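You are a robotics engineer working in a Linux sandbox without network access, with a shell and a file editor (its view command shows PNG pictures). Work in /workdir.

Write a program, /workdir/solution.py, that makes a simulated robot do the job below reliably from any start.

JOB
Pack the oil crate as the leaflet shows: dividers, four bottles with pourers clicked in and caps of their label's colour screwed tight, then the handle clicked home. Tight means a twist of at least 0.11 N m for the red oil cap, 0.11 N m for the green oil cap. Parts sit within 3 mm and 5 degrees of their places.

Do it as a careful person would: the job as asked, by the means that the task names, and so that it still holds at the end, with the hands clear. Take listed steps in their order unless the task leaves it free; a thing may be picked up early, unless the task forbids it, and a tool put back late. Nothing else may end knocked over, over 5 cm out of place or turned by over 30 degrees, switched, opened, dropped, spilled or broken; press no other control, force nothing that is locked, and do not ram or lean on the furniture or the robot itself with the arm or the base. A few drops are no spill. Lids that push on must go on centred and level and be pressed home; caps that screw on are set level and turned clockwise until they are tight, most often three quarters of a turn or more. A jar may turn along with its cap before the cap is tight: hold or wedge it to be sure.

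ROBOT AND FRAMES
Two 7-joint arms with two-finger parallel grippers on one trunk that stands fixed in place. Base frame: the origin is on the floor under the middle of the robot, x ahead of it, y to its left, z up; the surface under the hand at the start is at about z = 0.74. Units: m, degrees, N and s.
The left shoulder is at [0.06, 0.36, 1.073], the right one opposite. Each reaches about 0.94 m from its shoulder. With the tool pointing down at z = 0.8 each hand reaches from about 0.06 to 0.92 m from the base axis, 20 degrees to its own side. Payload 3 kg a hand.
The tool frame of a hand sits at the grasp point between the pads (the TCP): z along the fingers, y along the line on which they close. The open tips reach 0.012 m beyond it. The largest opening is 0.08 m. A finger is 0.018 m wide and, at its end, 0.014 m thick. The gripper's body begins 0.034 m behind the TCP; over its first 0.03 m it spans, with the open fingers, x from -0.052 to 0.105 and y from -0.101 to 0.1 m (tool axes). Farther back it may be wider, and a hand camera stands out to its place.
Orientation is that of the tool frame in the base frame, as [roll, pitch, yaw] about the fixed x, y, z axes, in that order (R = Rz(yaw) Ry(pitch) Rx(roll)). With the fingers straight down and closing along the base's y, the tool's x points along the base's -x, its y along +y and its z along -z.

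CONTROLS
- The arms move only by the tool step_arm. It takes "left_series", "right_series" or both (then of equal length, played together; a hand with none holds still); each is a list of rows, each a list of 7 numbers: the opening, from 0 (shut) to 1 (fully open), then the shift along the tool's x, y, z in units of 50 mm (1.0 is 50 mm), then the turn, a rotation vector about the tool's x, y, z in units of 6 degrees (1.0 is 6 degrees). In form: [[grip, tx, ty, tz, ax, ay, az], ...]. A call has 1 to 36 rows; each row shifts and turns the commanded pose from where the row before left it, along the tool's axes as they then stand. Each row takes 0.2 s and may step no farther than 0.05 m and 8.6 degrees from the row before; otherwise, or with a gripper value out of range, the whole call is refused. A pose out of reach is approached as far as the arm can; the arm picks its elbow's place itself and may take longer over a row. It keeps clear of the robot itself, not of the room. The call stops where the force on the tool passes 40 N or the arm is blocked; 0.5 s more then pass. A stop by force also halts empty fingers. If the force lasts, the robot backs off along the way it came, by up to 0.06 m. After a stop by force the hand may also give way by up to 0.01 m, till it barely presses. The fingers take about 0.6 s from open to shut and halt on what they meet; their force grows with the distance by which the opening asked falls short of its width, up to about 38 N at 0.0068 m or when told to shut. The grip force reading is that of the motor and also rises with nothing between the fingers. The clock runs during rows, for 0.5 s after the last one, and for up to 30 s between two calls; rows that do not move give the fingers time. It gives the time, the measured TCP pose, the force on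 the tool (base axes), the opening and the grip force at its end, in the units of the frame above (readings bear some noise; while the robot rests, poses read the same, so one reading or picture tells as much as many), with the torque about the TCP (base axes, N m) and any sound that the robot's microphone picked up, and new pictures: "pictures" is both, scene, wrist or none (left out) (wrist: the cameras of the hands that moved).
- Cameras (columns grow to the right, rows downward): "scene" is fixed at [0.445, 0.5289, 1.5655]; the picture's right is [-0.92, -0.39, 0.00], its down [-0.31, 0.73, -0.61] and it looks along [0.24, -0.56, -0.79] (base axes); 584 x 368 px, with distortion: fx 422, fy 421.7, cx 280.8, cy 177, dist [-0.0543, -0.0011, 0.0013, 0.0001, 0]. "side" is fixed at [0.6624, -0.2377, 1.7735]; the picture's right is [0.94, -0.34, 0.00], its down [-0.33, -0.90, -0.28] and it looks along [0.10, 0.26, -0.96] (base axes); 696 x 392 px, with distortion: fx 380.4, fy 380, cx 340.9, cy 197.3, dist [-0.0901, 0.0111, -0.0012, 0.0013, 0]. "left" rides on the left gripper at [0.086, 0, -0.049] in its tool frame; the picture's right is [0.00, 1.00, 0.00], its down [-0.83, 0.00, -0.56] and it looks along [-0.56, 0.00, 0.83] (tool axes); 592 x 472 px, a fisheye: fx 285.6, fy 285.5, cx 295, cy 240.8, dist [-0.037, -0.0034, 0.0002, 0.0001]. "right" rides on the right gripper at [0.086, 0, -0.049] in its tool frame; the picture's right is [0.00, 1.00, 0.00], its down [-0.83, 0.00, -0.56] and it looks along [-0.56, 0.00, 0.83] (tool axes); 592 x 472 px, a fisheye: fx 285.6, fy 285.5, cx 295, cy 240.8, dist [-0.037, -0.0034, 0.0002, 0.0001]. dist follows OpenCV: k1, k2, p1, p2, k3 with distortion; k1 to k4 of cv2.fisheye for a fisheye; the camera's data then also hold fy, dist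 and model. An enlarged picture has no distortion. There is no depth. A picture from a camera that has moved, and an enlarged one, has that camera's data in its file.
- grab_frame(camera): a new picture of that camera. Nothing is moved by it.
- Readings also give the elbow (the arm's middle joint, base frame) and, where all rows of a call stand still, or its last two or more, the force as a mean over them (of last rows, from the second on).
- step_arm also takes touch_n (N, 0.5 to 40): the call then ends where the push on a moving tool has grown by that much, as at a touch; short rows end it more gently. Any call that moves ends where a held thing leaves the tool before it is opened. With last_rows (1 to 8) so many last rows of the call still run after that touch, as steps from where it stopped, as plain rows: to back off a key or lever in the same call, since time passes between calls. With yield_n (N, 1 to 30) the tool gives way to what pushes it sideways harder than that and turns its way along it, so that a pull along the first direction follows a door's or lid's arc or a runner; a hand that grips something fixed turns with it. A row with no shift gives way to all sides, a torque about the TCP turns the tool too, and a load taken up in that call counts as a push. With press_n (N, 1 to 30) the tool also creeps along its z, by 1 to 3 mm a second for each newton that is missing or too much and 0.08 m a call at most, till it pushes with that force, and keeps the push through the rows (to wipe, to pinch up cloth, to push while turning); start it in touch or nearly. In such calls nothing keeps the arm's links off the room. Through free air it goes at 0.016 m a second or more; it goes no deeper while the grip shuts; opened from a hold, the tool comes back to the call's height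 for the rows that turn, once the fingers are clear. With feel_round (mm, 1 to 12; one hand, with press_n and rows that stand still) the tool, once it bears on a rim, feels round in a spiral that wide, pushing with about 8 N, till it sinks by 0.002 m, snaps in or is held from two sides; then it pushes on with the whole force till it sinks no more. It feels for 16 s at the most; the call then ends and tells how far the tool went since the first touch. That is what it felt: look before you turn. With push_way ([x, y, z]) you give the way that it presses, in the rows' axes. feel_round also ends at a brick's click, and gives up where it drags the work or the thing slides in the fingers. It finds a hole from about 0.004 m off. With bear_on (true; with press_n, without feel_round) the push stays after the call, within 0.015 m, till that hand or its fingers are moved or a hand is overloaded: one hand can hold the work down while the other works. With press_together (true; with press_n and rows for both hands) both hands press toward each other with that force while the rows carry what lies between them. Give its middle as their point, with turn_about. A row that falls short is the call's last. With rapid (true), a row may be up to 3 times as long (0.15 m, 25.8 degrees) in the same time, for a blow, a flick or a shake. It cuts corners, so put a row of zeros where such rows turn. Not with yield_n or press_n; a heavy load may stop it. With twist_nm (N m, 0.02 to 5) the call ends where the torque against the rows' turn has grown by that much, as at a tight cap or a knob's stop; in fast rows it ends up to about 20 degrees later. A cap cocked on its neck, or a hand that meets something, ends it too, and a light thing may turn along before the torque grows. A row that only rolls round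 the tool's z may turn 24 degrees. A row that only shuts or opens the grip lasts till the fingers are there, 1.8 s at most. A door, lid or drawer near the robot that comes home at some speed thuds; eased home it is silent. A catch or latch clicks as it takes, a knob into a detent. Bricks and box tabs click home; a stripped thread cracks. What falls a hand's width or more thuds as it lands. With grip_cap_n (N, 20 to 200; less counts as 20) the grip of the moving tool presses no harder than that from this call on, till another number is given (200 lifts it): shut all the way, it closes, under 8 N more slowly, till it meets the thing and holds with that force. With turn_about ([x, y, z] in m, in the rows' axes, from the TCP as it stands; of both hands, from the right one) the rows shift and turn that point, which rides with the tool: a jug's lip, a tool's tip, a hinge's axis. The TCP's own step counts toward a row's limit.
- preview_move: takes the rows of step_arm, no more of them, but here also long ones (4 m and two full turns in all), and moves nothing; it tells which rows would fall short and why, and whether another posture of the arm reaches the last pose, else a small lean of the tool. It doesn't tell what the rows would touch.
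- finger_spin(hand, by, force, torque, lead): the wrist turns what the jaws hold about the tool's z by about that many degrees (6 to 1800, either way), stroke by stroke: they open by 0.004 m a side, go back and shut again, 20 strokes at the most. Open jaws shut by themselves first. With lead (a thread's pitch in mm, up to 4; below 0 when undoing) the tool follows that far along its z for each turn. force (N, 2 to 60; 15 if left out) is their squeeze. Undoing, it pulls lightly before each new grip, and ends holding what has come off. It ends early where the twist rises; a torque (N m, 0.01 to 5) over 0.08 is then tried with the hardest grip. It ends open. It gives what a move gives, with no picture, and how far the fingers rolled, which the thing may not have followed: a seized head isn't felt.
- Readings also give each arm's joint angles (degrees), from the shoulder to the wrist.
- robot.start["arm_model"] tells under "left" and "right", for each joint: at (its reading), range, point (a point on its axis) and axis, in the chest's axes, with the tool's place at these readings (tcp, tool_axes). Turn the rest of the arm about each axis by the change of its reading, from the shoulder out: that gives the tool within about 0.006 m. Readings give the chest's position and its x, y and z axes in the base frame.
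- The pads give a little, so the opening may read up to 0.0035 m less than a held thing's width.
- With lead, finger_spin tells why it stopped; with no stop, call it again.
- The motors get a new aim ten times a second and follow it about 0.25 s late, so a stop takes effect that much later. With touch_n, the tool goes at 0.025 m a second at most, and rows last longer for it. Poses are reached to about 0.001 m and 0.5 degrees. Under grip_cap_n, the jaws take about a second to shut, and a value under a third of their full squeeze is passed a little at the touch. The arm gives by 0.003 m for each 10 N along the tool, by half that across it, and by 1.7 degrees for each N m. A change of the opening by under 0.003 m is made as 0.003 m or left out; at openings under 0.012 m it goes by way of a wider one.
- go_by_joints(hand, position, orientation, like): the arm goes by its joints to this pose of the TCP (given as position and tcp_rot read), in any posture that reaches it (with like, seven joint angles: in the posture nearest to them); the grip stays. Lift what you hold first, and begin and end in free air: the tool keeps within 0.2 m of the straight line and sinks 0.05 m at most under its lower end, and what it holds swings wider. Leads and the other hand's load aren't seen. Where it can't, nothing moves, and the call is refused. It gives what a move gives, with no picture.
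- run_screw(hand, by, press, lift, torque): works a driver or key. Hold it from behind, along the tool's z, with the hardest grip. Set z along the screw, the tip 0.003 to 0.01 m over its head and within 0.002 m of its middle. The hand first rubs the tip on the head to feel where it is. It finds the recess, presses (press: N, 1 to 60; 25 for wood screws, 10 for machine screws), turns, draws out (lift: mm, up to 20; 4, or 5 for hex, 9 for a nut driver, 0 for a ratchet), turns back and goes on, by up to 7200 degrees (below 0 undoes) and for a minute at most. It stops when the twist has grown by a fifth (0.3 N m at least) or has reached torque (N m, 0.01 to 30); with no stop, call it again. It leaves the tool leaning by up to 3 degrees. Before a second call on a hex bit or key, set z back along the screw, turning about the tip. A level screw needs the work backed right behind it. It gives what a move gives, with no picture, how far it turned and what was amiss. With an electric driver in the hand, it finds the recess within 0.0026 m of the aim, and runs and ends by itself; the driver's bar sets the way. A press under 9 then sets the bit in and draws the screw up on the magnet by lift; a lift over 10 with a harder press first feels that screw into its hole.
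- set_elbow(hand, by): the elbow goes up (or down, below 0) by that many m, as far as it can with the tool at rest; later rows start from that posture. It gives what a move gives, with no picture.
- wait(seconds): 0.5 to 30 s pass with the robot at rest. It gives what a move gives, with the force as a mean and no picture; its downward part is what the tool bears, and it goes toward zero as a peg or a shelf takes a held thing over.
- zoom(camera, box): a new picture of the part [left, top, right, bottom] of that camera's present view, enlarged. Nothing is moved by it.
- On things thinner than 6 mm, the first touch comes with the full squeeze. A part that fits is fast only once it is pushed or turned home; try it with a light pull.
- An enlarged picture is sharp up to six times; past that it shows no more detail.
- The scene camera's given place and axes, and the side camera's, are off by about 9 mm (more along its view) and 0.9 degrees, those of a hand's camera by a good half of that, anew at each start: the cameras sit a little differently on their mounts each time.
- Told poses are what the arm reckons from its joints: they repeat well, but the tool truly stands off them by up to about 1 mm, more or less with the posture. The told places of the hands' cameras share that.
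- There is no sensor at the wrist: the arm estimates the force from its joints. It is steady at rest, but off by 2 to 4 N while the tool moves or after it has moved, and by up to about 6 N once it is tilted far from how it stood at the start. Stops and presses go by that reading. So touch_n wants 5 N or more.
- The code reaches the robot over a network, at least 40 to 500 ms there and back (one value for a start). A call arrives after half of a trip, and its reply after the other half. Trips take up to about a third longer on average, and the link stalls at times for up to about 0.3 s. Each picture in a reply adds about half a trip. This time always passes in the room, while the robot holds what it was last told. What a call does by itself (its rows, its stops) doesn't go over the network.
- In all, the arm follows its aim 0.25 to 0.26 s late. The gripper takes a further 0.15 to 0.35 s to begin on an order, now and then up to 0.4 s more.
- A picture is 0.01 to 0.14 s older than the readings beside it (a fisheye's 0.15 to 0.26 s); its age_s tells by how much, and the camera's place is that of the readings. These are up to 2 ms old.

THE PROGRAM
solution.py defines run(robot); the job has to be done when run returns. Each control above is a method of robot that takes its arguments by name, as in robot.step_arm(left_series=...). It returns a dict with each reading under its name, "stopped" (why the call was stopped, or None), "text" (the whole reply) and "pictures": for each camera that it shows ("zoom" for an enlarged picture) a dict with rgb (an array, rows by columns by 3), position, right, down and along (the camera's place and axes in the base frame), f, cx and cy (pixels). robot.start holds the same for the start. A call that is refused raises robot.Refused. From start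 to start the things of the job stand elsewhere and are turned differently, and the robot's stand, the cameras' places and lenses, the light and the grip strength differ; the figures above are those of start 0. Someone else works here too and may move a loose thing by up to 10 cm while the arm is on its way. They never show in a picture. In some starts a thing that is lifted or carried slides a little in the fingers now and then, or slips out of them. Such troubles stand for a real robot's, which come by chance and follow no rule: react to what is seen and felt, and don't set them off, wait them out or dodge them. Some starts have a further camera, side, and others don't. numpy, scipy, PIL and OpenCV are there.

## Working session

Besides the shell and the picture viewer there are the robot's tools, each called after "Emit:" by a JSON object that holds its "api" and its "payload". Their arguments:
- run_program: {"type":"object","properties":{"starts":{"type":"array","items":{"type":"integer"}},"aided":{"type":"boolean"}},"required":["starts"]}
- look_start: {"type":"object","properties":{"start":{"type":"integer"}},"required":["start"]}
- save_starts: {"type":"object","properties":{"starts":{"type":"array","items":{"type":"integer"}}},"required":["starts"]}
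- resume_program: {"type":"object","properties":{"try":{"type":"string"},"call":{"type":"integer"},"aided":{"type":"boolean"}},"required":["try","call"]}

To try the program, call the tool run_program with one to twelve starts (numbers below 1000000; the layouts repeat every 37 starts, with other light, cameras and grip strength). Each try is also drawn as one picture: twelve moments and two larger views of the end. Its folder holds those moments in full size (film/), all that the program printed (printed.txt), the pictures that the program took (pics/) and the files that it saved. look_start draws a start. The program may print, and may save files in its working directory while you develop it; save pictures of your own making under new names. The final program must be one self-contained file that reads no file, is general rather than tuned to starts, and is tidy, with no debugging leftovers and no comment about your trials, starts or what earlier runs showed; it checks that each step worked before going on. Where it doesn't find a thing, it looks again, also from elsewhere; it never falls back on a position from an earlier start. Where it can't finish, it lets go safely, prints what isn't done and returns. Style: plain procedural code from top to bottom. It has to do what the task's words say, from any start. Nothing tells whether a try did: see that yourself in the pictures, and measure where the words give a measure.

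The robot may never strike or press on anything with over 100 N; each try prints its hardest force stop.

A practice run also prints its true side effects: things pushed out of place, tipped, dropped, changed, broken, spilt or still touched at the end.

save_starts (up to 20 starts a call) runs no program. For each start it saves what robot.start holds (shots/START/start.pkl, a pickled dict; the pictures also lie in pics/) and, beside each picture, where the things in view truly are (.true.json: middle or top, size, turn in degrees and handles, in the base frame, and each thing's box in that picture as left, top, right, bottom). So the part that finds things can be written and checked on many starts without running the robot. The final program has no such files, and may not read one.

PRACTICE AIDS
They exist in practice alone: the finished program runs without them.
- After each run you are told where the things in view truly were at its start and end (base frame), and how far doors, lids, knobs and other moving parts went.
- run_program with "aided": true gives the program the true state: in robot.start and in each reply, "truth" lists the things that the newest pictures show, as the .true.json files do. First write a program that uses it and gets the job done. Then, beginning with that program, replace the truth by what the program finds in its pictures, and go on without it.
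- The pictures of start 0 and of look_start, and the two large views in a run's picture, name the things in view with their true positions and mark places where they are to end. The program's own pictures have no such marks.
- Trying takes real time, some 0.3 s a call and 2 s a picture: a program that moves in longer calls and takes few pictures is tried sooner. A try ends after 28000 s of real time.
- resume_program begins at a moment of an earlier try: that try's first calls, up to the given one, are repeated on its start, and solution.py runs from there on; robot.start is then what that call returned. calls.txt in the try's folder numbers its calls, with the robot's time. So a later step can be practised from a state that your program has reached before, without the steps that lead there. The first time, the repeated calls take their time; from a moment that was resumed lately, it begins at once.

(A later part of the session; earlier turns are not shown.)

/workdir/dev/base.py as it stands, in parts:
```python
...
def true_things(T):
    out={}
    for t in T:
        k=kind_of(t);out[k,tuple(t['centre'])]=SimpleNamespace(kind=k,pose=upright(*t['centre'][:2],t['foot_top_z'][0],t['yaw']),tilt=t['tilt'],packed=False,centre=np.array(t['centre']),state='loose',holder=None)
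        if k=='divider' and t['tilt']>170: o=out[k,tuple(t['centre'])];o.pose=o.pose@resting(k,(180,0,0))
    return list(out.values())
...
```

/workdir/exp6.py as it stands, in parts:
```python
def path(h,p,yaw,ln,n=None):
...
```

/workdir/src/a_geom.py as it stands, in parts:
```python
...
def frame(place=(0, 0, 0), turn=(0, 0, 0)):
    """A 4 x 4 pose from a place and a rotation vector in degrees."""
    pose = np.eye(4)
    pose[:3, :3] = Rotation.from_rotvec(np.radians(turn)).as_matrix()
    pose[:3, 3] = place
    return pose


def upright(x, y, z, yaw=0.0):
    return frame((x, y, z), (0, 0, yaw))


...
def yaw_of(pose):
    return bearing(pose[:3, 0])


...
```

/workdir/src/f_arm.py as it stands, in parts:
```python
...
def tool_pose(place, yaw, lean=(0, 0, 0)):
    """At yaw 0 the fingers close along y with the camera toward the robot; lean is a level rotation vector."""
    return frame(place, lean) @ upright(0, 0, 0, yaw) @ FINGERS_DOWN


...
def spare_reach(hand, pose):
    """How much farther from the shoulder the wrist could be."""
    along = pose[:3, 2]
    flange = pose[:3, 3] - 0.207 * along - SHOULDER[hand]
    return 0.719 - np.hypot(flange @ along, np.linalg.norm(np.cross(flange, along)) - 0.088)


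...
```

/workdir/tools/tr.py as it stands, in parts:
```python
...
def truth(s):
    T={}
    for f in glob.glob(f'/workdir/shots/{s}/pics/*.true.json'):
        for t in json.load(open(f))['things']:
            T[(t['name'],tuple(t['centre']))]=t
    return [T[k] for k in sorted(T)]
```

```bash
cd /workdir && cat src/i_job.py dev/hook.py
```

```text
# ---------------------------------------------------------------- taking and putting

# For each family: how far above its seat it begins to go in, from how much higher the seat is looked at,
# how far above the seat it may come to rest before it is made fast, and the step for feeling around.
ENTRY = {"divider": 0.058, "bottle": 0.058, "pourer": 0.009, "cap": 0.026, "handle": 0.024}
LOOK_FROM = {"divider": 0.015, "bottle": 0.015, "pourer": 0.022, "cap": 0.025, "handle": 0.015}
RESTS_WITHIN = {"divider": 0.003, "bottle": 0.004, "pourer": 0.005, "cap": 0.018, "handle": 0.007}
FEELING_STEP = {"divider": 0.0007, "bottle": 0.0015, "pourer": 0.001, "cap": 0.001, "handle": 0.0008}


def go_home(hand):
    move(hand, *route(hand, tool_pose(HOME[hand], 0)))
    world.busy.discard(hand)


def make_way_for(hand):
    for other in world.busy - {hand}:
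        go_home(other)
    world.busy.add(hand)


def take(plan):
    hand, thing, width = plan.hand, plan.thing, GRIP_WIDTH[family(plan.thing)]
    make_way_for(hand)
    world.opening[hand] = width + GRIP_PLAY
    view = look(hand, *route(hand, shifted(plan.pick, 0.04 * UP)))
    if not locate(thing, [view], 0.008, 6, 0.0003):
        raise Trouble(f"the {thing.kind} isn't where it was")
    pick = thing.pose @ plan.hold @ plan.lean
    trim(hand, shifted(pick, 0.04 * UP))
    if feel(hand, pick[:3, 3] - tool_of(hand)[:3, 3], 8):
        raise Trouble(f"the hand met something on its way to the {thing.kind}")
    set_opening(hand, 0)
    if not -0.0025 < width_of(hand) - width < 0.004:
        raise Trouble(f"the fingers didn't close well on the {thing.kind}")
    thing.holder, thing.grip, world.held_width[hand] = hand, inverse(plan.hold), width
    lift(hand, 0.025)


def let_go(hand, pose):
    """Opens the fingers around the held thing, which now rests at this pose, and draws back."""
    thing = held_by(hand)
    thing.holder, thing.pose = None, pose
    set_opening(hand, world.held_width[hand] + RELEASE_PLAY)
    lift(hand, 0.045)


def set_down(plan):
    """Carries the held thing to a free place and stands it there."""
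    hand, thing = plan.hand, plan.thing
    view = look(hand, *route(hand, shifted(plan.put, 0.012 * UP)))
    if thing is not world.crate and measure_grip(thing, [view]):
        move(hand, shifted(plan.target @ inverse(thing.grip), 0.008 * UP))
    feel(hand, -0.02 * UP, 6)
    let_go(hand, plan.target)
    if not locate(thing, [look(hand)], 0.008, 8, 0.0003):
        raise Trouble(f"the {thing.kind} doesn't stand where it was put")


def park(thing, needed):
    """Stands a loose thing somewhere clear of the points that are needed for other work."""
    model = SHAPES[thing.kind]
    radius = np.linalg.norm(model.cloud[:, :2], axis=1).max()
    spots = thing.pose[:3, 3] + grid(span(0.4, 0.01), span(0.4, 0.01), [0])
    spots = spots[room_at(spots) > radius + 0.005]

    def distance_to(points):
        return cKDTree(points[:, :2]).query(spots[:, :2])[0] - radius

    others = distance_to(np.vstack([cloud_of(other) for other in world.things if other is not thing]))
    wanted = distance_to(np.vstack([cloud_of(other) for other in world.things if family(other) in ("crate", "divider", "handle")]))
    cost = 3 * np.linalg.norm(spots - thing.pose[:3, 3], axis=1) + ramp(others, 0.04, 0.01) + ramp(wanted, 0.11, 0.04)
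    cost[(others < 0.01) | (distance_to(needed[needed[:, 2] < TRAY + model.high[2] + 0.01]) < 0.018)] = np.inf
    options = [option for hand in HANDS for option in pick_options(hand, thing)]
    for spot in [spots[k] for k in np.argsort(cost)[:150:5] if cost[k] < np.inf]:
        plan = plan_move(sorted(options, key=lambda option: option.cost)[:3], turned_alike(upright(*spot[:2], level_at(spot)), 30))
        if plan and not plan.blockers:
            take(plan)
            set_down(plan)
            return True
    return False


def clear_way(plan, needed=np.zeros((0, 3))):
    """Parks one of the things that stand in the way of a plan."""
    hand = hand_points(GRIP_WIDTH[family(plan.thing)] + GRIP_PLAY, 0.008)
    needed = np.vstack([needed, apply(plan.pick, hand), apply(plan.put, hand)])
    if not any(park(thing, needed) for thing in sorted(plan.blockers, key=lambda thing: -SHAPES[thing.kind].high[2])):
        raise Trouble(f"no room can be made for the {plan.thing.kind}")


# ---------------------------------------------------------------- the crate's place

def farther_shoulder(places):
    return np.max([np.linalg.norm(places[..., :2] - SHOULDER[hand][:2], axis=-1) for hand in HANDS], axis=0)


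def bring_crate_closer():
    """Does one step toward standing the crate where both hands reach all of it; tells whether one was needed."""
    crate = world.crate
    now = farther_shoulder(crate.pose[:3, 3])
    if now < 0.75 or any(seat.part for seat in world.seats):
        return False
    footprint = grid(span(0.06, 0.01), span(0.06, 0.01), [0])
    footprint = np.vstack([footprint, grid([-0.071, 0.071], span(0.015, 0.015), [0])])
    places = crate.pose[:3, 3] + grid(span(0.25, 0.01), span(0.25, 0.01), [0])
    places = places[(room_at(places) > 0.06) & (off_tray(places) > 0) & (farther_shoulder(places) < now - 0.015)]
    loose = [thing for thing in world.things if thing is not crate]
    choices = []
    for place in places:
        for turn in span(45, 15):
            target = upright(*place[:2], TABLE, yaw_of(crate.pose) + turn)
            room = room_at(apply(target, footprint)).min()
            if room > 0.005:
                local = apply(inverse(target), [middle_of(thing) for thing in loose])
                gaps = (abs(local[:, :2]) - (0.07, 0.06)).max(1) - [SHAPES[thing.kind].high[1] * 1.2 for thing in loose]
                cost = 120 * max(0, farther_shoulder(place) - 0.73) + abs(turn) / 60 + ramp(room, 0.02, 0.005)
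                cost += 2 * apart(target, crate.pose) + (2 * (gaps < 0.01) + ramp(gaps, 0.035, 0.01)).sum()
                choices.append((cost, target, {thing for thing, gap in zip(loose, gaps) if gap < 0.01}))
    options = sorted((option for hand in HANDS for option in pick_options(hand, crate)), key=lambda option: option.cost)
    for cost, target, in_the_way in sorted(choices, key=lambda choice: choice[0])[:20]:
        plan = plan_move(options, [target], in_the_way)
        if plan and all(map(can_park, in_the_way)) and cost < 120 * (now - 0.73):
            plan.blockers |= in_the_way
            if plan.blockers:
                clear_way(plan, apply(target, footprint))
            else:
                take(plan)
                set_down(plan)
            return True
    return False


# ---------------------------------------------------------------- packing

def make_seats():
    """Where each part belongs, in the order of the leaflet: in the crate's axes, or in those of the part below."""
    def seat(kind, pose, stage, below=None):
        return SimpleNamespace(kind=kind, pose=pose, stage=stage, below=below, part=None)

    seats = [seat("divider", upright(0, 0, 0.008), 0), seat("divider", upright(0, 0, 0.064, 90) @ frame(turn=(180, 0, 0)), 1)]
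    for x in (-0.02725, 0.02725):
        for y, colour in ((-0.02725, "green"), (0.02725, "red")):
            bottle = seat(colour + " bottle", upright(x, y, 0.008), 2)
            pourer = seat("pourer", upright(0, 0, 0.119), 3, bottle)
            seats += [bottle, pourer, seat(colour + " cap", upright(0, 0, -0.003), 4, pourer)]
    return sorted(seats + [seat("handle", upright(0, 0, 0.036), 5)], key=lambda seat: seat.stage)


def seat_pose(seat):
    return parent_of(seat).pose @ seat.pose


def plan_packing(seats):
    """The cheapest way to fill one of the seats."""
    plans = []
    for thing in world.things:
        fitting = [seat for seat in seats if seat.kind == thing.kind and not thing.seat]
        for hand in HANDS if fitting else ():
            options = pick_options(hand, thing)
            for seat in fitting:
                beneath = [parent_of(seat), parent_of(seat.below)] if seat.below else []
                plan = plan_move(options, turned_alike(seat_pose(seat), 15 if is_round(thing) else 180), beneath)
                if plan:
                    plan.seat, plan.turn = seat, inverse(seat_pose(seat)) @ plan.target
                    plans.append(plan)
    return min(plans, key=lambda plan: plan.cost + 0.5 * (plan.hand not in world.busy), default=None)


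def aim_of(plan):
    """The tool pose that brings the held part to its seat, as both were last measured."""
    return seat_pose(plan.seat) @ plan.turn @ inverse(plan.thing.grip)


def height_over_seat(plan):
    return tool_of(plan.hand)[2, 3] - aim_of(plan)[2, 3]


def measure_both(plan, view):
    """Measures the held part and its seat in the same pictures, so that the camera's errors cancel."""
    thing, parent = plan.thing, parent_of(plan.seat)
    views = [view, enlarge(view, np.vstack([cloud_of(thing), apply(seat_pose(plan.seat), SHAPES[thing.kind].cloud)]))]
    if not measure_grip(thing, views):
        raise Trouble(f"the {thing.kind} can't be made out in the fingers")
    if not locate(world.crate, [view], 0.006, 4, 0.001):
        raise Trouble("the crate isn't where it was")
    if parent is not world.crate and not locate(parent, views, 0.003, 3, 0.0005):
        raise Trouble(f"the {parent.kind} isn't where it was")


def lower_into_seat(plan):
    hand, kind = plan.hand, family(plan.thing)
    over = (ENTRY[kind] + LOOK_FROM[kind]) * UP
    measure_both(plan, look(hand, *route(hand, shifted(aim_of(plan), over))))
    for attempt in range(14):
        if attempt % 5 == 4 or (attempt == 0 and apart(tool_of(hand), aim_of(plan)) > 0.002):
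            measure_both(plan, look(hand, shifted(aim_of(plan), over)))
        aside = FEELING_STEP[kind] * np.sqrt(attempt) * 0.8 * heading(137.5 * attempt)
        trim(hand, shifted(aim_of(plan) @ frame(aside), (ENTRY[kind] + 0.004) * UP))
        feel(hand, -(ENTRY[kind] + 0.012) * UP, 6)
        if height_over_seat(plan) < RESTS_WITHIN[kind]:
            return
        lift(hand, ENTRY[kind] + 0.004 - height_over_seat(plan))
    raise Trouble(f"the {plan.thing.kind} won't go in")


def click_home(plan):
    """Presses the part till it clicks."""
    for _ in range(3):
        reply = play({plan.hand: still(plan.hand, 10)}, press_n=30)
        if "snap" in reply["text"] or "click" in reply["text"]:
            return
    raise Trouble(f"the {plan.thing.kind} won't click home")


def screw_tight(plan):
    hand, cap = plan.hand, plan.thing
    play({hand: [[0, 0, 0, 0, 0, 0, 1.2]] * 8}, press_n=5)
    cap.holder = None
    reply = call("finger_spin", hand=hand, by=1500, force=20, torque=0.25, lead=3)
    world.opening[hand] = width_of(hand)
    if not reply["stopped"] or height_over_seat(plan) > 0.003:
        raise Trouble(f"the {cap.kind} isn't tight")


def pack(plan):
    hand, thing, seat = plan.hand, plan.thing, plan.seat
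    take(plan)
    lower_into_seat(plan)
    if family(thing) in ("pourer", "handle"):
        click_home(plan)
    if family(thing) == "cap":
        screw_tight(plan)
        thing.pose = seat_pose(seat)
        lift(hand, 0.045)
    else:
        let_go(hand, seat_pose(seat) @ plan.turn)
    thing.seat, seat.part = seat, thing
    locate(thing, [look(hand)], 0.003, 4, 0.001)


def work_on(seats):
    """Does the next thing that brings one of these seats closer to being filled."""
    if bring_crate_closer():
        return
    plan = plan_packing(seats)
    if not plan:
        raise Trouble(f"no way is found to pack a {seats[0].kind}")
    if plan.blockers:
        clear_way(plan)
    else:
        pack(plan)


def free_hands():
    for hand in HANDS:
        if held_by(hand):
            feel(hand, -0.1 * UP, 6)
            let_go(hand, held_by(hand).pose)
        elif world.opening[hand] == 0:
            set_opening(hand, width_of(hand) + GRIP_PLAY)


def begin(robot):
    world.robot, world.reading = robot, dict(robot.start)
    world.mount = {hand: NOMINAL_MOUNT for hand in HANDS}
    world.wood = {hand: np.zeros(3, np.float32) for hand in HANDS}
    world.opening = {hand: FULL_OPENING for hand in HANDS}
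    world.held_width, world.busy = {}, set()
    world.things, world.trays, world.stands, world.crate = [], [], [], None
    world.seats = make_seats()


def run(robot):
    begin(robot)
    must_look, troubles = True, 0
    while troubles < 4:
        empty = [seat for seat in world.seats if not seat.part]
        if not empty:
            break
        try:
            if must_look:
                free_hands()
                look_over_table()
            must_look = False
            work_on([seat for seat in empty if seat.stage == empty[0].stage])
        except Trouble as trouble:
            print(f"Trouble: {trouble}.")
            must_look, troubles = True, troubles + 1
    free_hands()
    for hand in HANDS:
        go_home(hand)
    empty = [seat.kind for seat in world.seats if not seat.part]
    print("Not done: " + ", ".join(empty) + "." if empty else "The crate is packed.")
# ======== dev hook ========
import pickle,copy,time,traceback,base64
np.set_printoptions(linewidth=220,suppress=True,precision=2)
DEV=SimpleNamespace(n=0,truth={},fits=[],stop=globals().get('STOP_STAGE',9),last=None,t0=time.process_time(),aided=False,events=[])
KINDS={'oil gift crate':'crate','slotted divider':'divider','sesame oil bottle':'red bottle','perilla oil bottle':'green bottle','oil pourer':'pourer','red oil cap':'red cap','green oil cap':'green cap','crate handle':'handle'}
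def log(*a):
    with open('log.txt','a') as f: print('%d %.0fs'%(DEV.n,world.reading.get('clock',0)),*a,file=f)
def extra(r): return [l[:110] for l in r['text'].split('\n') if not l.startswith(('clock','left_','right_','chest','left joints','right joints','left ','right '))]
def nearest_truth(kind,p):
    c=[t for t in (DEV.last or []) if KINDS.get(t['name'])==kind]
    return min(c,key=lambda t:np.linalg.norm(t['centre']-p)) if c else None
def err(thing):
    t=nearest_truth(thing.kind,middle_of(thing))
    if not t: return ''
    return 'err %s yaw %.1f tilt %.1f/%s'%(((middle_of(thing)-t['centre'])*1e3).round(1),0 if is_round(thing) else wrap(yaw_of(thing.pose)-t['yaw'],180),tilt_of(thing.pose),t['tilt'])
class Spy:
    def __init__(s,r): s.r=r;s.start=r.start;s.Refused=r.Refused
    def __getattr__(s,name):
        def f(**k):
            r=getattr(s.r,name)(**k);DEV.n+=1
            if r.get('pictures'):
                for c,p in r['pictures'].items(): p['ref']=(DEV.n,c)
                if 'truth' in r and name!='zoom': DEV.last=r['truth']
            if name!='preview_move':
                h='left' if 'left_series' in k or k.get('hand')=='left' else 'right'
                e=extra(r);o={a:b for a,b in k.items() if 'series' not in a and a not in('pictures','camera','box')}
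                if (e or o) and h+'_position' in r: world.reading['clock']=r['clock'];log('   ',h[0],name if name!='step_arm' else '',o,r[h+'_position'],r[h+'_tcp_rot'],'F',r[h+'_wrist_force'],'w',r[h+'_gripper_width'],[x.replace('the force on the tool changed by as much as was asked','TOUCH').split('; the commanded')[0] for x in e])
            return r
        return f
_make_view=make_view
def make_view(hand,picture,place,width):
    v=_make_view(hand,picture,place,width);v.ref=(picture.get('ref'),hand,list(place),width);return v
def snapshot(): return copy.deepcopy({k:(v if k!='things' else v) for k,v in vars(world).items() if k not in('robot','reading')})
def plain(o,memo):
    if id(o) in memo: return memo[id(o)]
    if isinstance(o,(Thing,SimpleNamespace)):
        n=memo[id(o)]=SimpleNamespace();n.__dict__.update({k:plain(v,memo) for k,v in vars(o).items()});n.is_thing=isinstance(o,Thing);return n
    if isinstance(o,list): return [plain(x,memo) for x in o]
    if isinstance(o,dict): return {k:plain(v,memo) for k,v in o.items()}
    return o.copy() if isinstance(o,(np.ndarray,set)) else o
def unplain(o,memo):
    if id(o) in memo: return memo[id(o)]
    if isinstance(o,SimpleNamespace):
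        n=memo[id(o)]=Thing(None,None) if o.is_thing else SimpleNamespace();n.__dict__.update({k:unplain(v,memo) for k,v in vars(o).items() if k!='is_thing'});return n
    if isinstance(o,list): return [unplain(x,memo) for x in o]
    if isinstance(o,dict): return {k:unplain(v,memo) for k,v in o.items()}
    return o
def state(light=False): return plain({k:v for k,v in vars(world).items() if k not in(('robot','reading','room','fixtures') if light else ('robot','reading'))},{})
_fit_pose=fit_pose
def fit_pose(thing,views,ranges,spreads,pivot=None):
    r=_fit_pose(thing,views,ranges,spreads,pivot);DEV.q=r[1:]
    if thing in world.things and len(views)<=2:
        with open('fits.pkl','ab') as f: pickle.dump(dict(n=DEV.n,world=state(True),i=world.things.index(thing),views=[v.ref for v in views],args=(ranges,spreads,pivot),result=r,truth=DEV.last),f)
    return r
_locate=locate
def locate(thing,views,*a,**k):
    p=thing.pose.copy();DEV.q=(0,0);ok=_locate(thing,views,*a,**k)
    if len(views)<=2 or not ok: log('  locate',thing.kind,ok,'q %.2f n %d'%DEV.q,'moved',((thing.pose[:3,3]-p[:3,3])*1e3).round(1),err(thing))
    return ok
_measure_grip=measure_grip
def measure_grip(thing,views):
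    g=thing.grip.copy();ok=_measure_grip(thing,views);c=thing.grip@inverse(g)
    log('  grip',thing.kind,ok,'q %.2f n %d'%DEV.q,'change',(c[:3,3]*1e3).round(1),turn_of(c).round(1),err(thing));return ok
_take=take
def take(plan):
    y,l=angles_of(plan.hand,plan.pick);y2,l2=angles_of(plan.hand,plan.put)
    log('TAKE',plan.hand,plan.thing.kind,plan.pick[:3,3].round(3).tolist(),'yaw %.0f lean %.0f'%(y,np.linalg.norm(l)),'->',getattr(plan,'seat',None) and 'seat' or 'table',plan.put[:3,3].round(3).tolist(),'yaw %.0f lean %.0f cost %.1f'%(y2,np.linalg.norm(l2),plan.cost))
    _take(plan);log('  width',width_of(plan.hand))
_height=height_over_seat
def height_over_seat(plan):
    h=_height(plan);log('  over seat %.1f'%(h*1e3),'aside',((inverse(aim_of(plan))@tool_of(plan.hand))[:2,3]*1e3).round(1));return h
_stock=take_stock
def take_stock(views):
    m=_stock(views);log('STOCK missing',m,[(t.kind,middle_of(t).round(3).tolist(),round(tilt_of(t.pose))) for t in world.things if not t.seat and (5<tilt_of(t.pose)<175 or abs(cloud_of(t)[:,2].min()-level_at(middle_of(t)))>.002)]);return m
_Tinit=Trouble.__init__
def _ti(s,m): _Tinit(s,m);log('TROUBLE',m)
Trouble.__init__=_ti
class Stop(BaseException): pass
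_work_on=work_on
def work_on(seats):
    pickle.dump(state(),open('state%04d.pkl'%DEV.n,'wb'));log('STATE stage',seats[0].stage,'cpu %.0f'%(time.process_time()-DEV.t0))
    if seats[0].stage>=DEV.stop: raise Stop()
    _work_on(seats)
_begin=begin
def begin(robot):
    _begin(robot)
    if globals().get('RESUME'):
        DEV.n=RESUME[0];vars(world).update(unplain(pickle.loads(base64.b64decode(RESUME[1])),{}))
        real=look_over_table;g=globals()
        def once(): g['look_over_table']=real
        if not globals().get('RELOOK'): g['look_over_table']=once
def verdict(robot):
    T={}
    for c in ('scene','side','left','right'):
        try: r=robot.grab_frame(camera=c)
        except Exception: continue
        for t in r.get('truth',[]): T[t['name'],tuple(t['centre'])]=t
    T=list(T.values());C=[t for t in T if t['name']=='oil gift crate']
    if not C: return
    back=inverse(upright(*C[0]['centre'][:2],.74,C[0]['yaw']));out=[]
    Z={'divider':36,'bottle':72,'pourer':138.5,'cap':139,'handle':116}
    for t in T:
        k=KINDS.get(t['name'],t['name']);f=k.split()[-1]
        if f not in Z: continue
        p=apply(back,t['centre'])*1e3;e=np.r_[abs(p[:2])-(27.25 if f in('bottle','pourer','cap') else 0),p[2]-Z[f]]
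        y=0 if f in('cap','pourer') else wrap(t['yaw']-C[0]['yaw'],90 if f=='divider' else 180)
        if abs(e).max()>2.4 or abs(y)>3.5 or 2.5<t['tilt']<177.5: out.append('%s %s y%.0f t%s'%(k,e.round(0),y,t['tilt']) if abs(e).max()<25 else k+' OUT')
    log('VERDICT',len(T),out);print('VERDICT',len(T),out if len(out)<5 else len(out))
_run=run
def run(robot):
    robot=Spy(robot);DEV.last=robot.start.get('truth')
    try: _run(robot)
    except Stop: pass
    except Exception: log(traceback.format_exc());print(traceback.format_exc()[-600:])
    if 'truth' in robot.start: verdict(robot)
```

```bash
cd /workdir && cat dev/fv.py dev/t5.py dev/base.py tools/mont.py tools/tr.py; ls runs/017_start31 runs/017_start31/film shots | head -120
```

```text
"""replay of logged fits: load(try) -> records; setup(rec) -> thing, views"""
from base import *
import json,base
def load(t):
    R=[]
    with open(f'/workdir/runs/{t}/fits.pkl','rb') as f:
        while True:
            try: R.append(pickle.load(f));R[-1]['try']=t
            except EOFError: return R
def unplain(o,memo):
    if id(o) in memo: return memo[id(o)]
    if isinstance(o,SimpleNamespace):
        n=memo[id(o)]=Thing(None,None) if o.is_thing else SimpleNamespace();n.__dict__.update({k:unplain(v,memo) for k,v in vars(o).items() if k!='is_thing'});return n
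    if isinstance(o,list): return [unplain(x,memo) for x in o]
    if isinstance(o,dict): return {k:unplain(v,memo) for k,v in o.items()}
    return o
def picture(t,n,c):
    b=f'/workdir/runs/{t}/pics/{n:03d}_{c}';p=json.load(open(b+'.json'));p['rgb']=cv2.imread(b+'.png')[...,::-1].copy();return p
def setup(r):
    vars(world).update(unplain(r['world'],{}));vs=[]
    for (n,c),h,place,w in r['views']:
        p=picture(r['try'],n,c);v=make_view(h,p,place,w);v.rgb=p['rgb'];vs.append(v)
    return world.things[r['i']],vs
def kind(r): return r['world']['things'][r['i']].kind
def held(r): return bool(r['world']['things'][r['i']].holder)
def apply_result(t,res):
    if t.holder: t.grip=res[0]
    else: t.pose=res[0]
def show(recs,out='a',cols=4,size=460,refit=False):
    ims=[];lab=[]
    for r in recs:
        t,vs=setup(r);res=fit_pose(t,vs,*r['args']) if refit else r['result'];apply_result(t,res)
        ims.append(overlay(vs[-1],t,None,size));lab.append('%s %d %s q%.2f'%(r['try'][-7:],r['n'],t.kind,res[1]))
    montage(ims,cols,f'/workdir/view/{out}.png',None,lab)
if __name__=='__main__':
    recs=[]
    for a in sys.argv[1:]:
        t,ns=a.split(':');recs+=[r for r in load(t) if r['n'] in map(int,ns.split(','))]
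    show(recs)
from base import *
# offline planning over all layouts, from the truth
sys.path.insert(0,'/workdir/tools');from tr import truth
def fake_world(s):
    begin(SimpleNamespace(start={}))
    T=truth(s);world.things=[]
    for t in true_things(T):
        th=Thing(t.kind,t.pose)
        if 10<t.tilt<170: th.pose=upright(*t.centre[:2],.74,180)@resting(t.kind,(0,112,0))
        world.things.append(th)
    world.crate=[t for t in world.things if t.kind=='crate'][0]
    D=sorted([t for t in world.things if t.kind=='divider'],key=lambda t:t.pose[0,3]);H=[t for t in world.things if t.kind=='handle'][0]
    world.trays=[D[0].pose@upright(0,-.07,-.005,90),H.pose@upright(0,-.105,-.005,90)]
    X=round((D[0].pose[0,3]-.695+.012)/.05-.25)*.05+.695
    world.stands=[(t.pose.copy(),*STANDS[t.kind]) for t in world.things if t.kind in STANDS]
    g=globals();import base
    def fake_layer(views,cells,tint,h):
        w=((cells[...,0]>X-.275)&(off_tray(cells)>0)).astype(np.float32)
        w[(cells[...,0]>X+.11)&(abs(cells[...,1]-D[0].pose[1,3]+.23)<.21)]=0
        return w,w
    base.layer=fake_layer;map_table([])
import base
def f_take(plan): 
    y,l=angles_of(plan.hand,plan.pick);ACT.append(plan.hand[0]+':'+(plan.thing.kind[0]+family(plan.thing)[:3])+('/%d'%np.linalg.norm(l) if np.linalg.norm(l)>1 else ''));world.busy={plan.hand}
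def f_down(plan): relocate(plan.thing,plan.target);ACT[-1]='PARK-'+ACT[-1]+('(%.3f)'%farther_shoulder(plan.target[:3,3]) if plan.thing is world.crate else '')
def f_pack(plan): f_take(plan);plan.thing.pose=plan.target;plan.thing.seat=plan.seat;plan.seat.part=plan.thing
base.take=f_take;base.set_down=f_down;base.pack=f_pack
if __name__=='__main__':
  for s in map(int,sys.argv[1:]):
    fake_world(s);ACT=[];t0=time.time();r0=farther_shoulder(world.crate.pose[:3,3])
    try:
        for i in range(40):
            e=[x for x in world.seats if not x.part]
            if not e: break
            work_on([x for x in e if x.stage==e[0].stage])
    except Trouble as t:
        ACT.append('TROUBLE '+str(t))
        for th in world.things:
            if not th.seat and th.kind in [x.kind for x in e if x.stage==e[0].stage]: ACT.append('/%s %s rel %s opts %s'%(th.kind,th.pose[:3,3],apply(inverse(world.crate.pose),th.pose[:3,3]),[len(pick_options(h,th)) for h in HANDS]))
    print(s,'%.0fs %.3f'%(time.time()-t0,r0),' '.join(a for a in ACT if '/' in a or 'PARK' in a or 'TROU' in a))
import sys,pickle,time,glob
sys.path.insert(0,'/workdir/tools')
from mont import montage
for f in sorted(glob.glob('/workdir/src/[a-z]_*.py')): exec(compile(open(f).read(),f,'exec'))
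np.set_printoptions(linewidth=200,suppress=True,precision=3)
SS=[0,1,2,3,4,6,7,8,9,10,11,12]
def kind_of(t):
    n=t['name']
    if 'divider' in n: return 'divider'
    return {'oil gift crate':'crate','sesame oil bottle':'red bottle','perilla oil bottle':'green bottle','oil pourer':'pourer','red oil cap':'red cap','green oil cap':'green cap','crate handle':'handle'}[n]
def true_things(T):
    out={}
    for t in T:
        k=kind_of(t);out[k,tuple(t['centre'])]=SimpleNamespace(kind=k,pose=upright(*t['centre'][:2],t['foot_top_z'][0],t['yaw']),tilt=t['tilt'],packed=False,centre=np.array(t['centre']),state='loose',holder=None)
        if k=='divider' and t['tilt']>170: o=out[k,tuple(t['centre'])];o.pose=o.pose@resting(k,(180,0,0))
    return list(out.values())
def survey_set(s):
    d=pickle.load(open(f'/workdir/runs/014_start{s}/survey.pkl','rb'))
    return [make_view(v[0],v[1],v[2],.08) for v in d['views']],true_things(d['truth'][-16:] if 0 else d['truth']),d
def bgr(v,g=.8): return (255*(v.rgb[...,::-1]/255.)**g).astype(np.uint8).copy()
def dots(im,uv,col=(255,0,255),r=14):
    for u in uv:
        if abs(u).max()<2000: cv2.circle(im,(int(u[0]*16),int(u[1]*16)),r,col,-1,cv2.LINE_AA,4)
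    return im
def quick_setup(s,views):
    MS=pickle.load(open('/workdir/dev/ms.pkl','rb'));world.mount={};world.wood={}
    G=grid(np.arange(.58,.9,.01),np.arange(-.5,.45,.01),[.74])
    for h in HANDS:
        m=MS[s,h];M=frame(turn=np.degrees(m[3:]))@NOMINAL_MOUNT;M[:3,3]=NOMINAL_MOUNT[:3,3]+m[:3];world.mount[h]=M
        c=np.vstack([sample(v.image,project(v,G))[in_picture(v,project(v,G))&~behind_hand(v,G)] for v in views if v.hand==h]);k=(c[:,0]>4.65)&(c[:,2]>.12)&(c[:,2]<.5)&(c[:,1]>0)&(c[:,1]<.3);world.wood[h]=np.median(c[k],0)

def calib(views,T=None):
    world.mount={h:NOMINAL_MOUNT.copy() for h in HANDS};world.wood={h:np.zeros(3,np.float32) for h in HANDS};world.things=[];q=[]
    for h in HANDS:
        vs=[v for v in views if v.hand==h];q.append(calibrate_on_fingers(h,vs));measure_wood(h,vs)
    return q
def overlay(v,t,size=None,out=300):
    pose=pose_in(t,v);e=outline(v,t,pose);rel=inverse(camera_of(v))@pose
    if len(e.points)<3: return np.zeros((out,out,3),np.uint8)
    off,w,n=nearest_edge(e,rel,1.5);uv=pixels(v,apply(rel,e.points));good=w*ramp(abs(off),2,1)
    c=(uv.min(0)+uv.max(0))/2;h=size or np.ptp(uv,axis=0).max()/2+12;k=out/2/h
    im=cv2.warpAffine(bgr(v),np.array([[k,0,out/2-k*c[0]],[0,k,out/2-k*c[1]]]),(out,out),flags=cv2.INTER_CUBIC);u=(uv-c)*k+out/2
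    dots(im,u[good>.5],(255,255,0));dots(im,u[good<=.5],(255,0,255));return im
def full_calib(views):
    q=calib(views);c=[judge('crate',p,views) for p in guesses('crate',views,AREA,1)][0][0];world.crate=c;world.things=[c]
    for h in HANDS: calibrate_on_crate(h,[v for v in views if v.hand==h])
    c.pose,_=fit_resting(c,nearest_views(c,views,4),0,2)
import sys, cv2, numpy as np
def montage(files, cols, out, w=None, labels=None):
    ims=[cv2.imread(f) if isinstance(f,str) else f for f in files]
    if w: ims=[cv2.resize(i,(w,int(i.shape[0]*w/i.shape[1])),interpolation=cv2.INTER_AREA if w<i.shape[1] else cv2.INTER_CUBIC) for i in ims]
    H=max(i.shape[0] for i in ims); W=max(i.shape[1] for i in ims)
    rows=(len(ims)+cols-1)//cols
    M=np.zeros((rows*H,cols*W,3),np.uint8)
    for k,i in enumerate(ims):
        r,c=divmod(k,cols); M[r*H:r*H+i.shape[0],c*W:c*W+i.shape[1]]=i
        t=labels[k] if labels else (files[k].split('/')[-1] if isinstance(files[k],str) else str(k))
        cv2.putText(M,str(t),(c*W+4,r*H+16),0,0.5,(0,255,255),1)
    cv2.imwrite(out,M)
if __name__=='__main__':
    montage(sys.argv[4:],int(sys.argv[2]),sys.argv[1],int(sys.argv[3]) or None)
import json,glob,pickle,numpy as np
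def truth(s):
    T={}
    for f in glob.glob(f'/workdir/shots/{s}/pics/*.true.json'):
        for t in json.load(open(f))['things']:
            T[(t['name'],tuple(t['centre']))]=t
    return [T[k] for k in sorted(T)]
runs/017_start31:
calls.txt
film
film.png
fits.pkl
log.txt
pics
printed.txt
solution.py
state0007.pkl
state0020.pkl
state0034.pkl
state0055.pkl
state0063.pkl
state0070.pkl
state0077.pkl

runs/017_start31/film:
00_0s.png
01_12s.png
02_61s.png
03_73s.png
04_94s.png
05_104s.png
06_123s.png
07_141s.png
08_180s.png
09_202s.png
10_245s.png
11_252s.png

shots:
0
1
10
11
12
13
14
15
16
17
18
19
2
20
21
22
23
24
25
26
27
28
29
3
30
31
32
33
34
35
36
4
5
6
7
8
9
```

View /workdir/runs/017_start31/film.png

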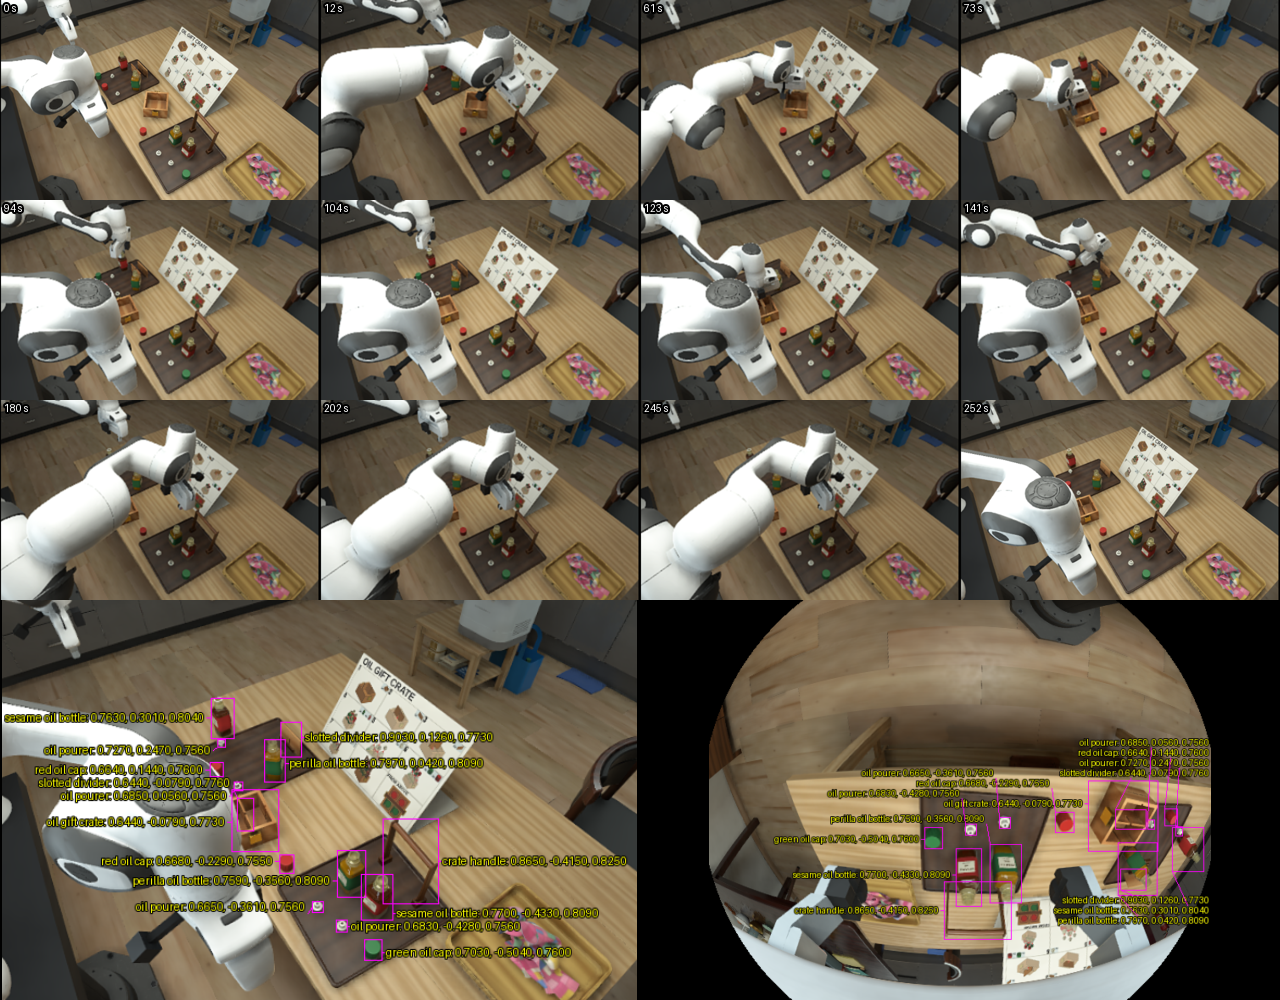

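```bash
cd /workdir && grep -v "^[0-9]* [0-9]*s     [lr] zoom" runs/017_start31/log.txt | cut -c1-230 | sed -n 1,70p
```

```text
7 20s STOCK missing [] []
7 20s STATE stage 0 cpu 43
7 20s TAKE right crate [0.778, -0.083, 0.798] yaw 51 lean 0 -> table [0.594, -0.044, 0.798] yaw 81 lean 0 cost 0.0
9 61s   locate crate True q 0.82 n 297 moved [-0.1  0.1  0.4] err [0.2 0.1 0.4] yaw -0.1 tilt 0.0/0
13 66s     r  {'touch_n': 8} [0.7778, -0.0829, 0.7977] [179.9, 0.0, -129.3] F [0.9, 0.5, 0.2] w 0.025 []
15 69s   width 0.0089
17 73s     r  {'touch_n': 6} [0.5935, -0.0438, 0.7983] [-180.0, -0.3, -98.8] F [-0.4, 0.9, -1.0] w 0.0089 ['stopped in row 5 (right hand): TOUCH']
20 77s   locate crate True q 0.87 n 303 moved [ 0.1 -0.8  0.1] err [ 0.4 -0.8  0.1] yaw 0.0 tilt 0.0/0
20 77s STATE stage 0 cpu 44
20 77s TAKE left red bottle [0.811, 0.23, 0.866] yaw -49 lean 0 -> table [0.761, 0.3, 0.861] yaw -45 lean 0 cost 0.0
22 87s   locate red bottle True q 0.70 n 145 moved [-1.6 -0.3  0. ] err [-0.3 -0.5  0. ] yaw -1.5 tilt 0.0/0
26 92s     l  {'touch_n': 8} [0.8102, 0.2291, 0.8654] [-179.8, 0.1, 128.6] F [1.6, -2.5, -0.7] w 0.042 []
28 95s   width 0.026
29 98s   grip red bottle True q 0.64 n 145 change [-0.  -0.  -0.3] [0.3 0.7 0. ] err [-0.2 -1.   0.1] yaw -1.9 tilt 1.0/1
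31 100s     l  {'touch_n': 6} [0.7625, 0.3004, 0.8613] [179.6, 0.7, 135.1] F [3.4, -2.1, -2.4] w 0.026 ['stopped in row 4 (left hand): TOUCH']
34 104s   locate red bottle True q 0.65 n 145 moved [1.  1.2 0.1] err [-0.7 -0.   0.1] yaw -2.4 tilt 0.0/0
34 104s STATE stage 0 cpu 45
34 104s TAKE left divider [0.846, 0.154, 0.792] yaw -90 lean 12 -> seat [0.648, -0.06, 0.795] yaw -99 lean 0 cost 2.4
35 108s   locate divider True q 0.74 n 129 moved [-1.1  0.7 -0. ] err [-0.1 -0.2 -0. ] yaw -0.3 tilt 0.0/0
39 114s     l  {'touch_n': 8} [0.846, 0.1541, 0.7913] [167.9, -0.2, 89.5] F [1.8, -2.5, -0.6] w 0.0208 []
41 116s   width 0.0046
43 120s   grip divider True q 0.63 n 216 change [-0.5  0.3 -1.1] [ 0.1 -0.6  0.2] err [-0.2 -0.7  0.6] yaw -0.0 tilt 0.7/0
43 120s   locate crate True q 0.85 n 319 moved [-0.6  0.4  0.1] err [-0.2 -0.4  0.3] yaw -0.0 tilt 0.0/0
47 125s     l  {'touch_n': 6} [0.6471, -0.0595, 0.8504] [-179.6, -0.6, 81.2] F [2.8, -3.4, -1.3] w 0.0046 ['stopped in row 3 (left hand): TOUCH']
47 125s   over seat 56.2 aside [0.3 0.5]
47 125s   over seat 56.2 aside [0.3 0.5]
52 133s     l  {'touch_n': 6} [0.6467, -0.0592, 0.7942] [179.9, -0.4, 81.2] F [1.0, -2.3, 1.2] w 0.0046 ['stopped in row 15 (left hand): TOUCH']
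52 133s   over seat 0.0 aside [-0.  -0.1]
55 137s   locate divider True q 0.57 n 92 moved [-0.5 -2.2  0.1] err [-0.6 -2.6  0.3] yaw 0.2 tilt 0.0/0
55 137s STATE stage 1 cpu 47
55 137s TAKE left divider [0.892, 0.169, 0.792] yaw -90 lean 21 -> seat [0.609, -0.074, 0.795] yaw -9 lean 0 cost 5.5
56 141s   locate divider False q 0.33 n 140 moved [0. 0. 0.] err [-11.4   8.2  -0. ] yaw 0.9 tilt 180.0/172
56 141s TROUBLE the divider isn't where it was
63 166s   locate red cap False q 0.19 n 201 moved [0. 0. 0.] err [-22.9  -6.    0. ] yaw 0.0 tilt 0.0/0
63 166s   locate green cap False q 0.04 n 207 moved [0. 0. 0.] err [-171.7  169.1    0. ] yaw 0.0 tilt 0.0/90
63 166s   locate pourer False q 0.03 n 428 moved [0. 0. 0.] err [ -9.6 -47.3   0.5] yaw 0.0 tilt 0.0/180
63 166s STOCK missing [] [('green cap', [0.821, 0.075, 0.761], 90), ('pourer', [0.726, 0.248, 0.756], 70)]
63 166s STATE stage 1 cpu 61
63 166s TROUBLE no way is found to pack a divider
70 202s STOCK missing [] [('green cap', [0.821, 0.075, 0.761], 90), ('pourer', [0.726, 0.247, 0.756], 70)]
70 202s STATE stage 1 cpu 68
70 202s TROUBLE no way is found to pack a divider
77 232s STOCK missing [] [('green cap', [0.82, 0.075, 0.761], 90), ('pourer', [0.727, 0.247, 0.756], 70)]
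77 232s STATE stage 1 cpu 76
77 232s TROUBLE no way is found to pack a divider
83 251s VERDICT 16 ['divider OUT', 'red bottle OUT', 'red bottle OUT', 'green bottle OUT', 'green bottle OUT', 'pourer OUT', 'red cap OUT', 'pourer OUT', 'red cap OUT', 'pourer OUT', 'green cap OUT', 'pourer OUT', 'green cap OUT',
```

```bash
cd /workdir && grep -l "left the tool" runs/*/printed.txt runs/*/log.txt runs/*/calls.txt 2>/dev/null; grep -h "left the tool" runs/*/printed.txt runs/*/log.txt 2>/dev/null | cut -c1-300; cat > /tmp/a.py <<'E'
import sys;sys.path.insert(0,'/workdir/dev')
from base import *
from tr import truth
for s in range(37):
    T=true_things(truth(s));D=sorted([t for t in T if t.kind=='divider'],key=lambda t:t.centre[0]);H=[t for t in T if t.kind=='handle'][0]
    def need(t,h,z,along):
        best=None
        for a in np.arange(0,25,1.):
            for al in along:
              for sg in (1,-1):
                P=upright(*t.centre[:2],.745,yaw_of(t.pose))@frame((0,0,.006),(sg*a,0,0))@tool_pose((al,0,z),0)
                if spare_reach(h,P)>.004: return a
    off=[(t.kind,t.centre[:2].round(2).tolist(),t.tilt) for t in T if 10<t.tilt<170]
    print(s,[(t.centre[:2].round(3).tolist(),t.tilt,need(t,'left',.041,[0]),need(t,'left',.041,[-.02,.02])) for t in D],need(H,'right',.144,[0]),off)
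E
python /tmp/a.py
```

```text
runs/008_start5/printed.txt
STOP left stopped in row 6 (left hand): the held thing left the tool; the commanded pose is now the measured one
0 [([0.845, 0.235], 0, np.float64(0.0), np.float64(0.0)), ([0.89, 0.235], 180, np.float64(11.0), np.float64(10.0))] 4.0 []
1 [([0.845, 0.235], 0, np.float64(0.0), np.float64(0.0)), ([0.89, 0.235], 180, np.float64(11.0), np.float64(10.0))] 4.0 []
2 [([0.795, 0.218], 0, np.float64(0.0), np.float64(0.0)), ([0.84, 0.22], 180, np.float64(0.0), np.float64(0.0))] 0.0 []
3 [([0.698, 0.113], 0, np.float64(0.0), np.float64(0.0)), ([0.743, 0.112], 180, np.float64(0.0), np.float64(0.0))] 0.0 []
4 [([0.695, 0.285], 0, np.float64(0.0), np.float64(0.0)), ([0.74, 0.285], 180, np.float64(0.0), np.float64(0.0))] 0.0 []
5 [([0.695, 0.285], 0, np.float64(0.0), np.float64(0.0)), ([0.74, 0.285], 180, np.float64(0.0), np.float64(0.0))] 0.0 []
6 [([0.795, 0.085], 0, np.float64(0.0), np.float64(0.0)), ([0.84, 0.085], 180, np.float64(8.0), np.float64(6.0))] 0.0 [('pourer', [0.54, -0.02], 112)]
7 [([0.678, 0.146], 0, np.float64(0.0), np.float64(0.0)), ([0.723, 0.148], 180, np.float64(0.0), np.float64(0.0))] 0.0 []
8 [([0.795, 0.135], 0, np.float64(0.0), np.float64(0.0)), ([0.84, 0.135], 180, np.float64(4.0), np.float64(2.0))] 0.0 []
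9 [([0.841, 0.279], 0, np.float64(0.0), np.float64(0.0)), ([0.886, 0.28], 180, np.float64(8.0), np.float64(8.0))] 5.0 []
10 [([0.795, 0.185], 0, np.float64(0.0), np.float64(0.0)), ([0.84, 0.185], 180, np.float64(1.0), np.float64(0.0))] 0.0 [('pourer', [0.53, 0.14], 112)]
11 [([0.845, 0.185], 0, np.float64(2.0), np.float64(1.0)), ([0.89, 0.185], 180, np.float64(13.0), np.float64(12.0))] 1.0 []
12 [([0.846, 0.23], 0, np.float64(0.0), np.float64(0.0)), ([0.891, 0.23], 180, np.float64(11.0), np.float64(10.0))] 3.0 []
13 [([0.695, 0.185], 0, np.float64(0.0), np.float64(0.0)), ([0.74, 0.185], 180, np.float64(0.0), np.float64(0.0))] 0.0 []
14 [([0.8, 0.254], 0, np.float64(0.0), np.float64(0.0)), ([0.845, 0.254], 180, np.float64(0.0), np.float64(0.0))] 0.0 []
15 [([0.695, 0.185], 0, np.float64(0.0), np.float64(0.0)), ([0.74, 0.185], 180, np.float64(0.0), np.float64(0.0))] 0.0 []
16 [([0.785, 0.15], 0, np.float64(0.0), np.float64(0.0)), ([0.83, 0.151], 180, np.float64(0.0), np.float64(0.0))] 0.0 []
17 [([0.795, 0.085], 0, np.float64(0.0), np.float64(0.0)), ([0.84, 0.085], 180, np.float64(8.0), np.float64(6.0))] 0.0 []
18 [([0.795, 0.235], 0, np.float64(0.0), np.float64(0.0)), ([0.84, 0.235], 180, np.float64(0.0), np.float64(0.0))] 0.0 [('pourer', [0.62, 0.4], 112)]
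19 [([0.695, 0.285], 0, np.float64(0.0), np.float64(0.0)), ([0.74, 0.285], 180, np.float64(0.0), np.float64(0.0))] 0.0 []
20 [([0.745, 0.285], 0, np.float64(0.0), np.float64(0.0)), ([0.79, 0.285], 180, np.float64(0.0), np.float64(0.0))] 0.0 []
21 [([0.795, 0.285], 0, np.float64(0.0), np.float64(0.0)), ([0.84, 0.285], 180, np.float64(0.0), np.float64(0.0))] 0.0 []
22 [([0.795, 0.135], 0, np.float64(0.0), np.float64(0.0)), ([0.84, 0.135], 180, np.float64(4.0), np.float64(2.0))] 0.0 []
23 [([0.845, 0.235], 0, np.float64(0.0), np.float64(0.0)), ([0.89, 0.235], 180, np.float64(11.0), np.float64(10.0))] 4.0 []
24 [([0.795, 0.235], 0, np.float64(0.0), np.float64(0.0)), ([0.84, 0.235], 180, np.float64(0.0), np.float64(0.0))] 0.0 []
25 [([0.745, 0.185], 0, np.float64(0.0), np.float64(0.0)), ([0.79, 0.185], 180, np.float64(0.0), np.float64(0.0))] 0.0 [('pourer', [0.52, 0.02], 112)]
26 [([0.803, 0.136], 0, np.float64(0.0), np.float64(0.0)), ([0.848, 0.136], 180, np.float64(6.0), np.float64(4.0))] 0.0 []
27 [([0.695, 0.185], 0, np.float64(0.0), np.float64(0.0)), ([0.74, 0.185], 180, np.float64(0.0), np.float64(0.0))] 0.0 [('pourer', [0.64, 0.35], 112)]
28 [([0.845, 0.185], 0, np.float64(2.0), np.float64(1.0)), ([0.89, 0.185], 180, np.float64(13.0), np.float64(12.0))] 4.0 []
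29 [([0.845, 0.135], 0, np.float64(5.0), np.float64(4.0)), ([0.89, 0.135], 180, np.float64(17.0), np.float64(16.0))] 2.0 []
30 [([0.849, 0.213], 0, np.float64(1.0), np.float64(1.0)), ([0.894, 0.212], 180, np.float64(13.0), np.float64(12.0))] 4.0 []
31 [([0.845, 0.135], 0, np.float64(5.0), np.float64(4.0)), ([0.89, 0.135], 180, np.float64(17.0), np.float64(16.0))] 1.0 []
32 [([0.695, 0.285], 0, np.float64(0.0), np.float64(0.0)), ([0.74, 0.285], 180, np.float64(0.0), np.float64(0.0))] 0.0 []
33 [([0.698, 0.291], 0, np.float64(0.0), np.float64(0.0)), ([0.743, 0.289], 180, np.float64(0.0), np.float64(0.0))] 0.0 []
34 [([0.797, 0.202], 0, np.float64(0.0), np.float64(0.0)), ([0.842, 0.203], 180, np.float64(0.0), np.float64(0.0))] 0.0 []
35 [([0.845, 0.135], 0, np.float64(5.0), np.float64(4.0)), ([0.89, 0.134], 180, np.float64(17.0), np.float64(16.0))] 3.0 []
36 [([0.795, 0.185], 0, np.float64(0.0), np.float64(0.0)), ([0.84, 0.185], 180, np.float64(1.0), np.float64(0.0))] 0.0 []
```

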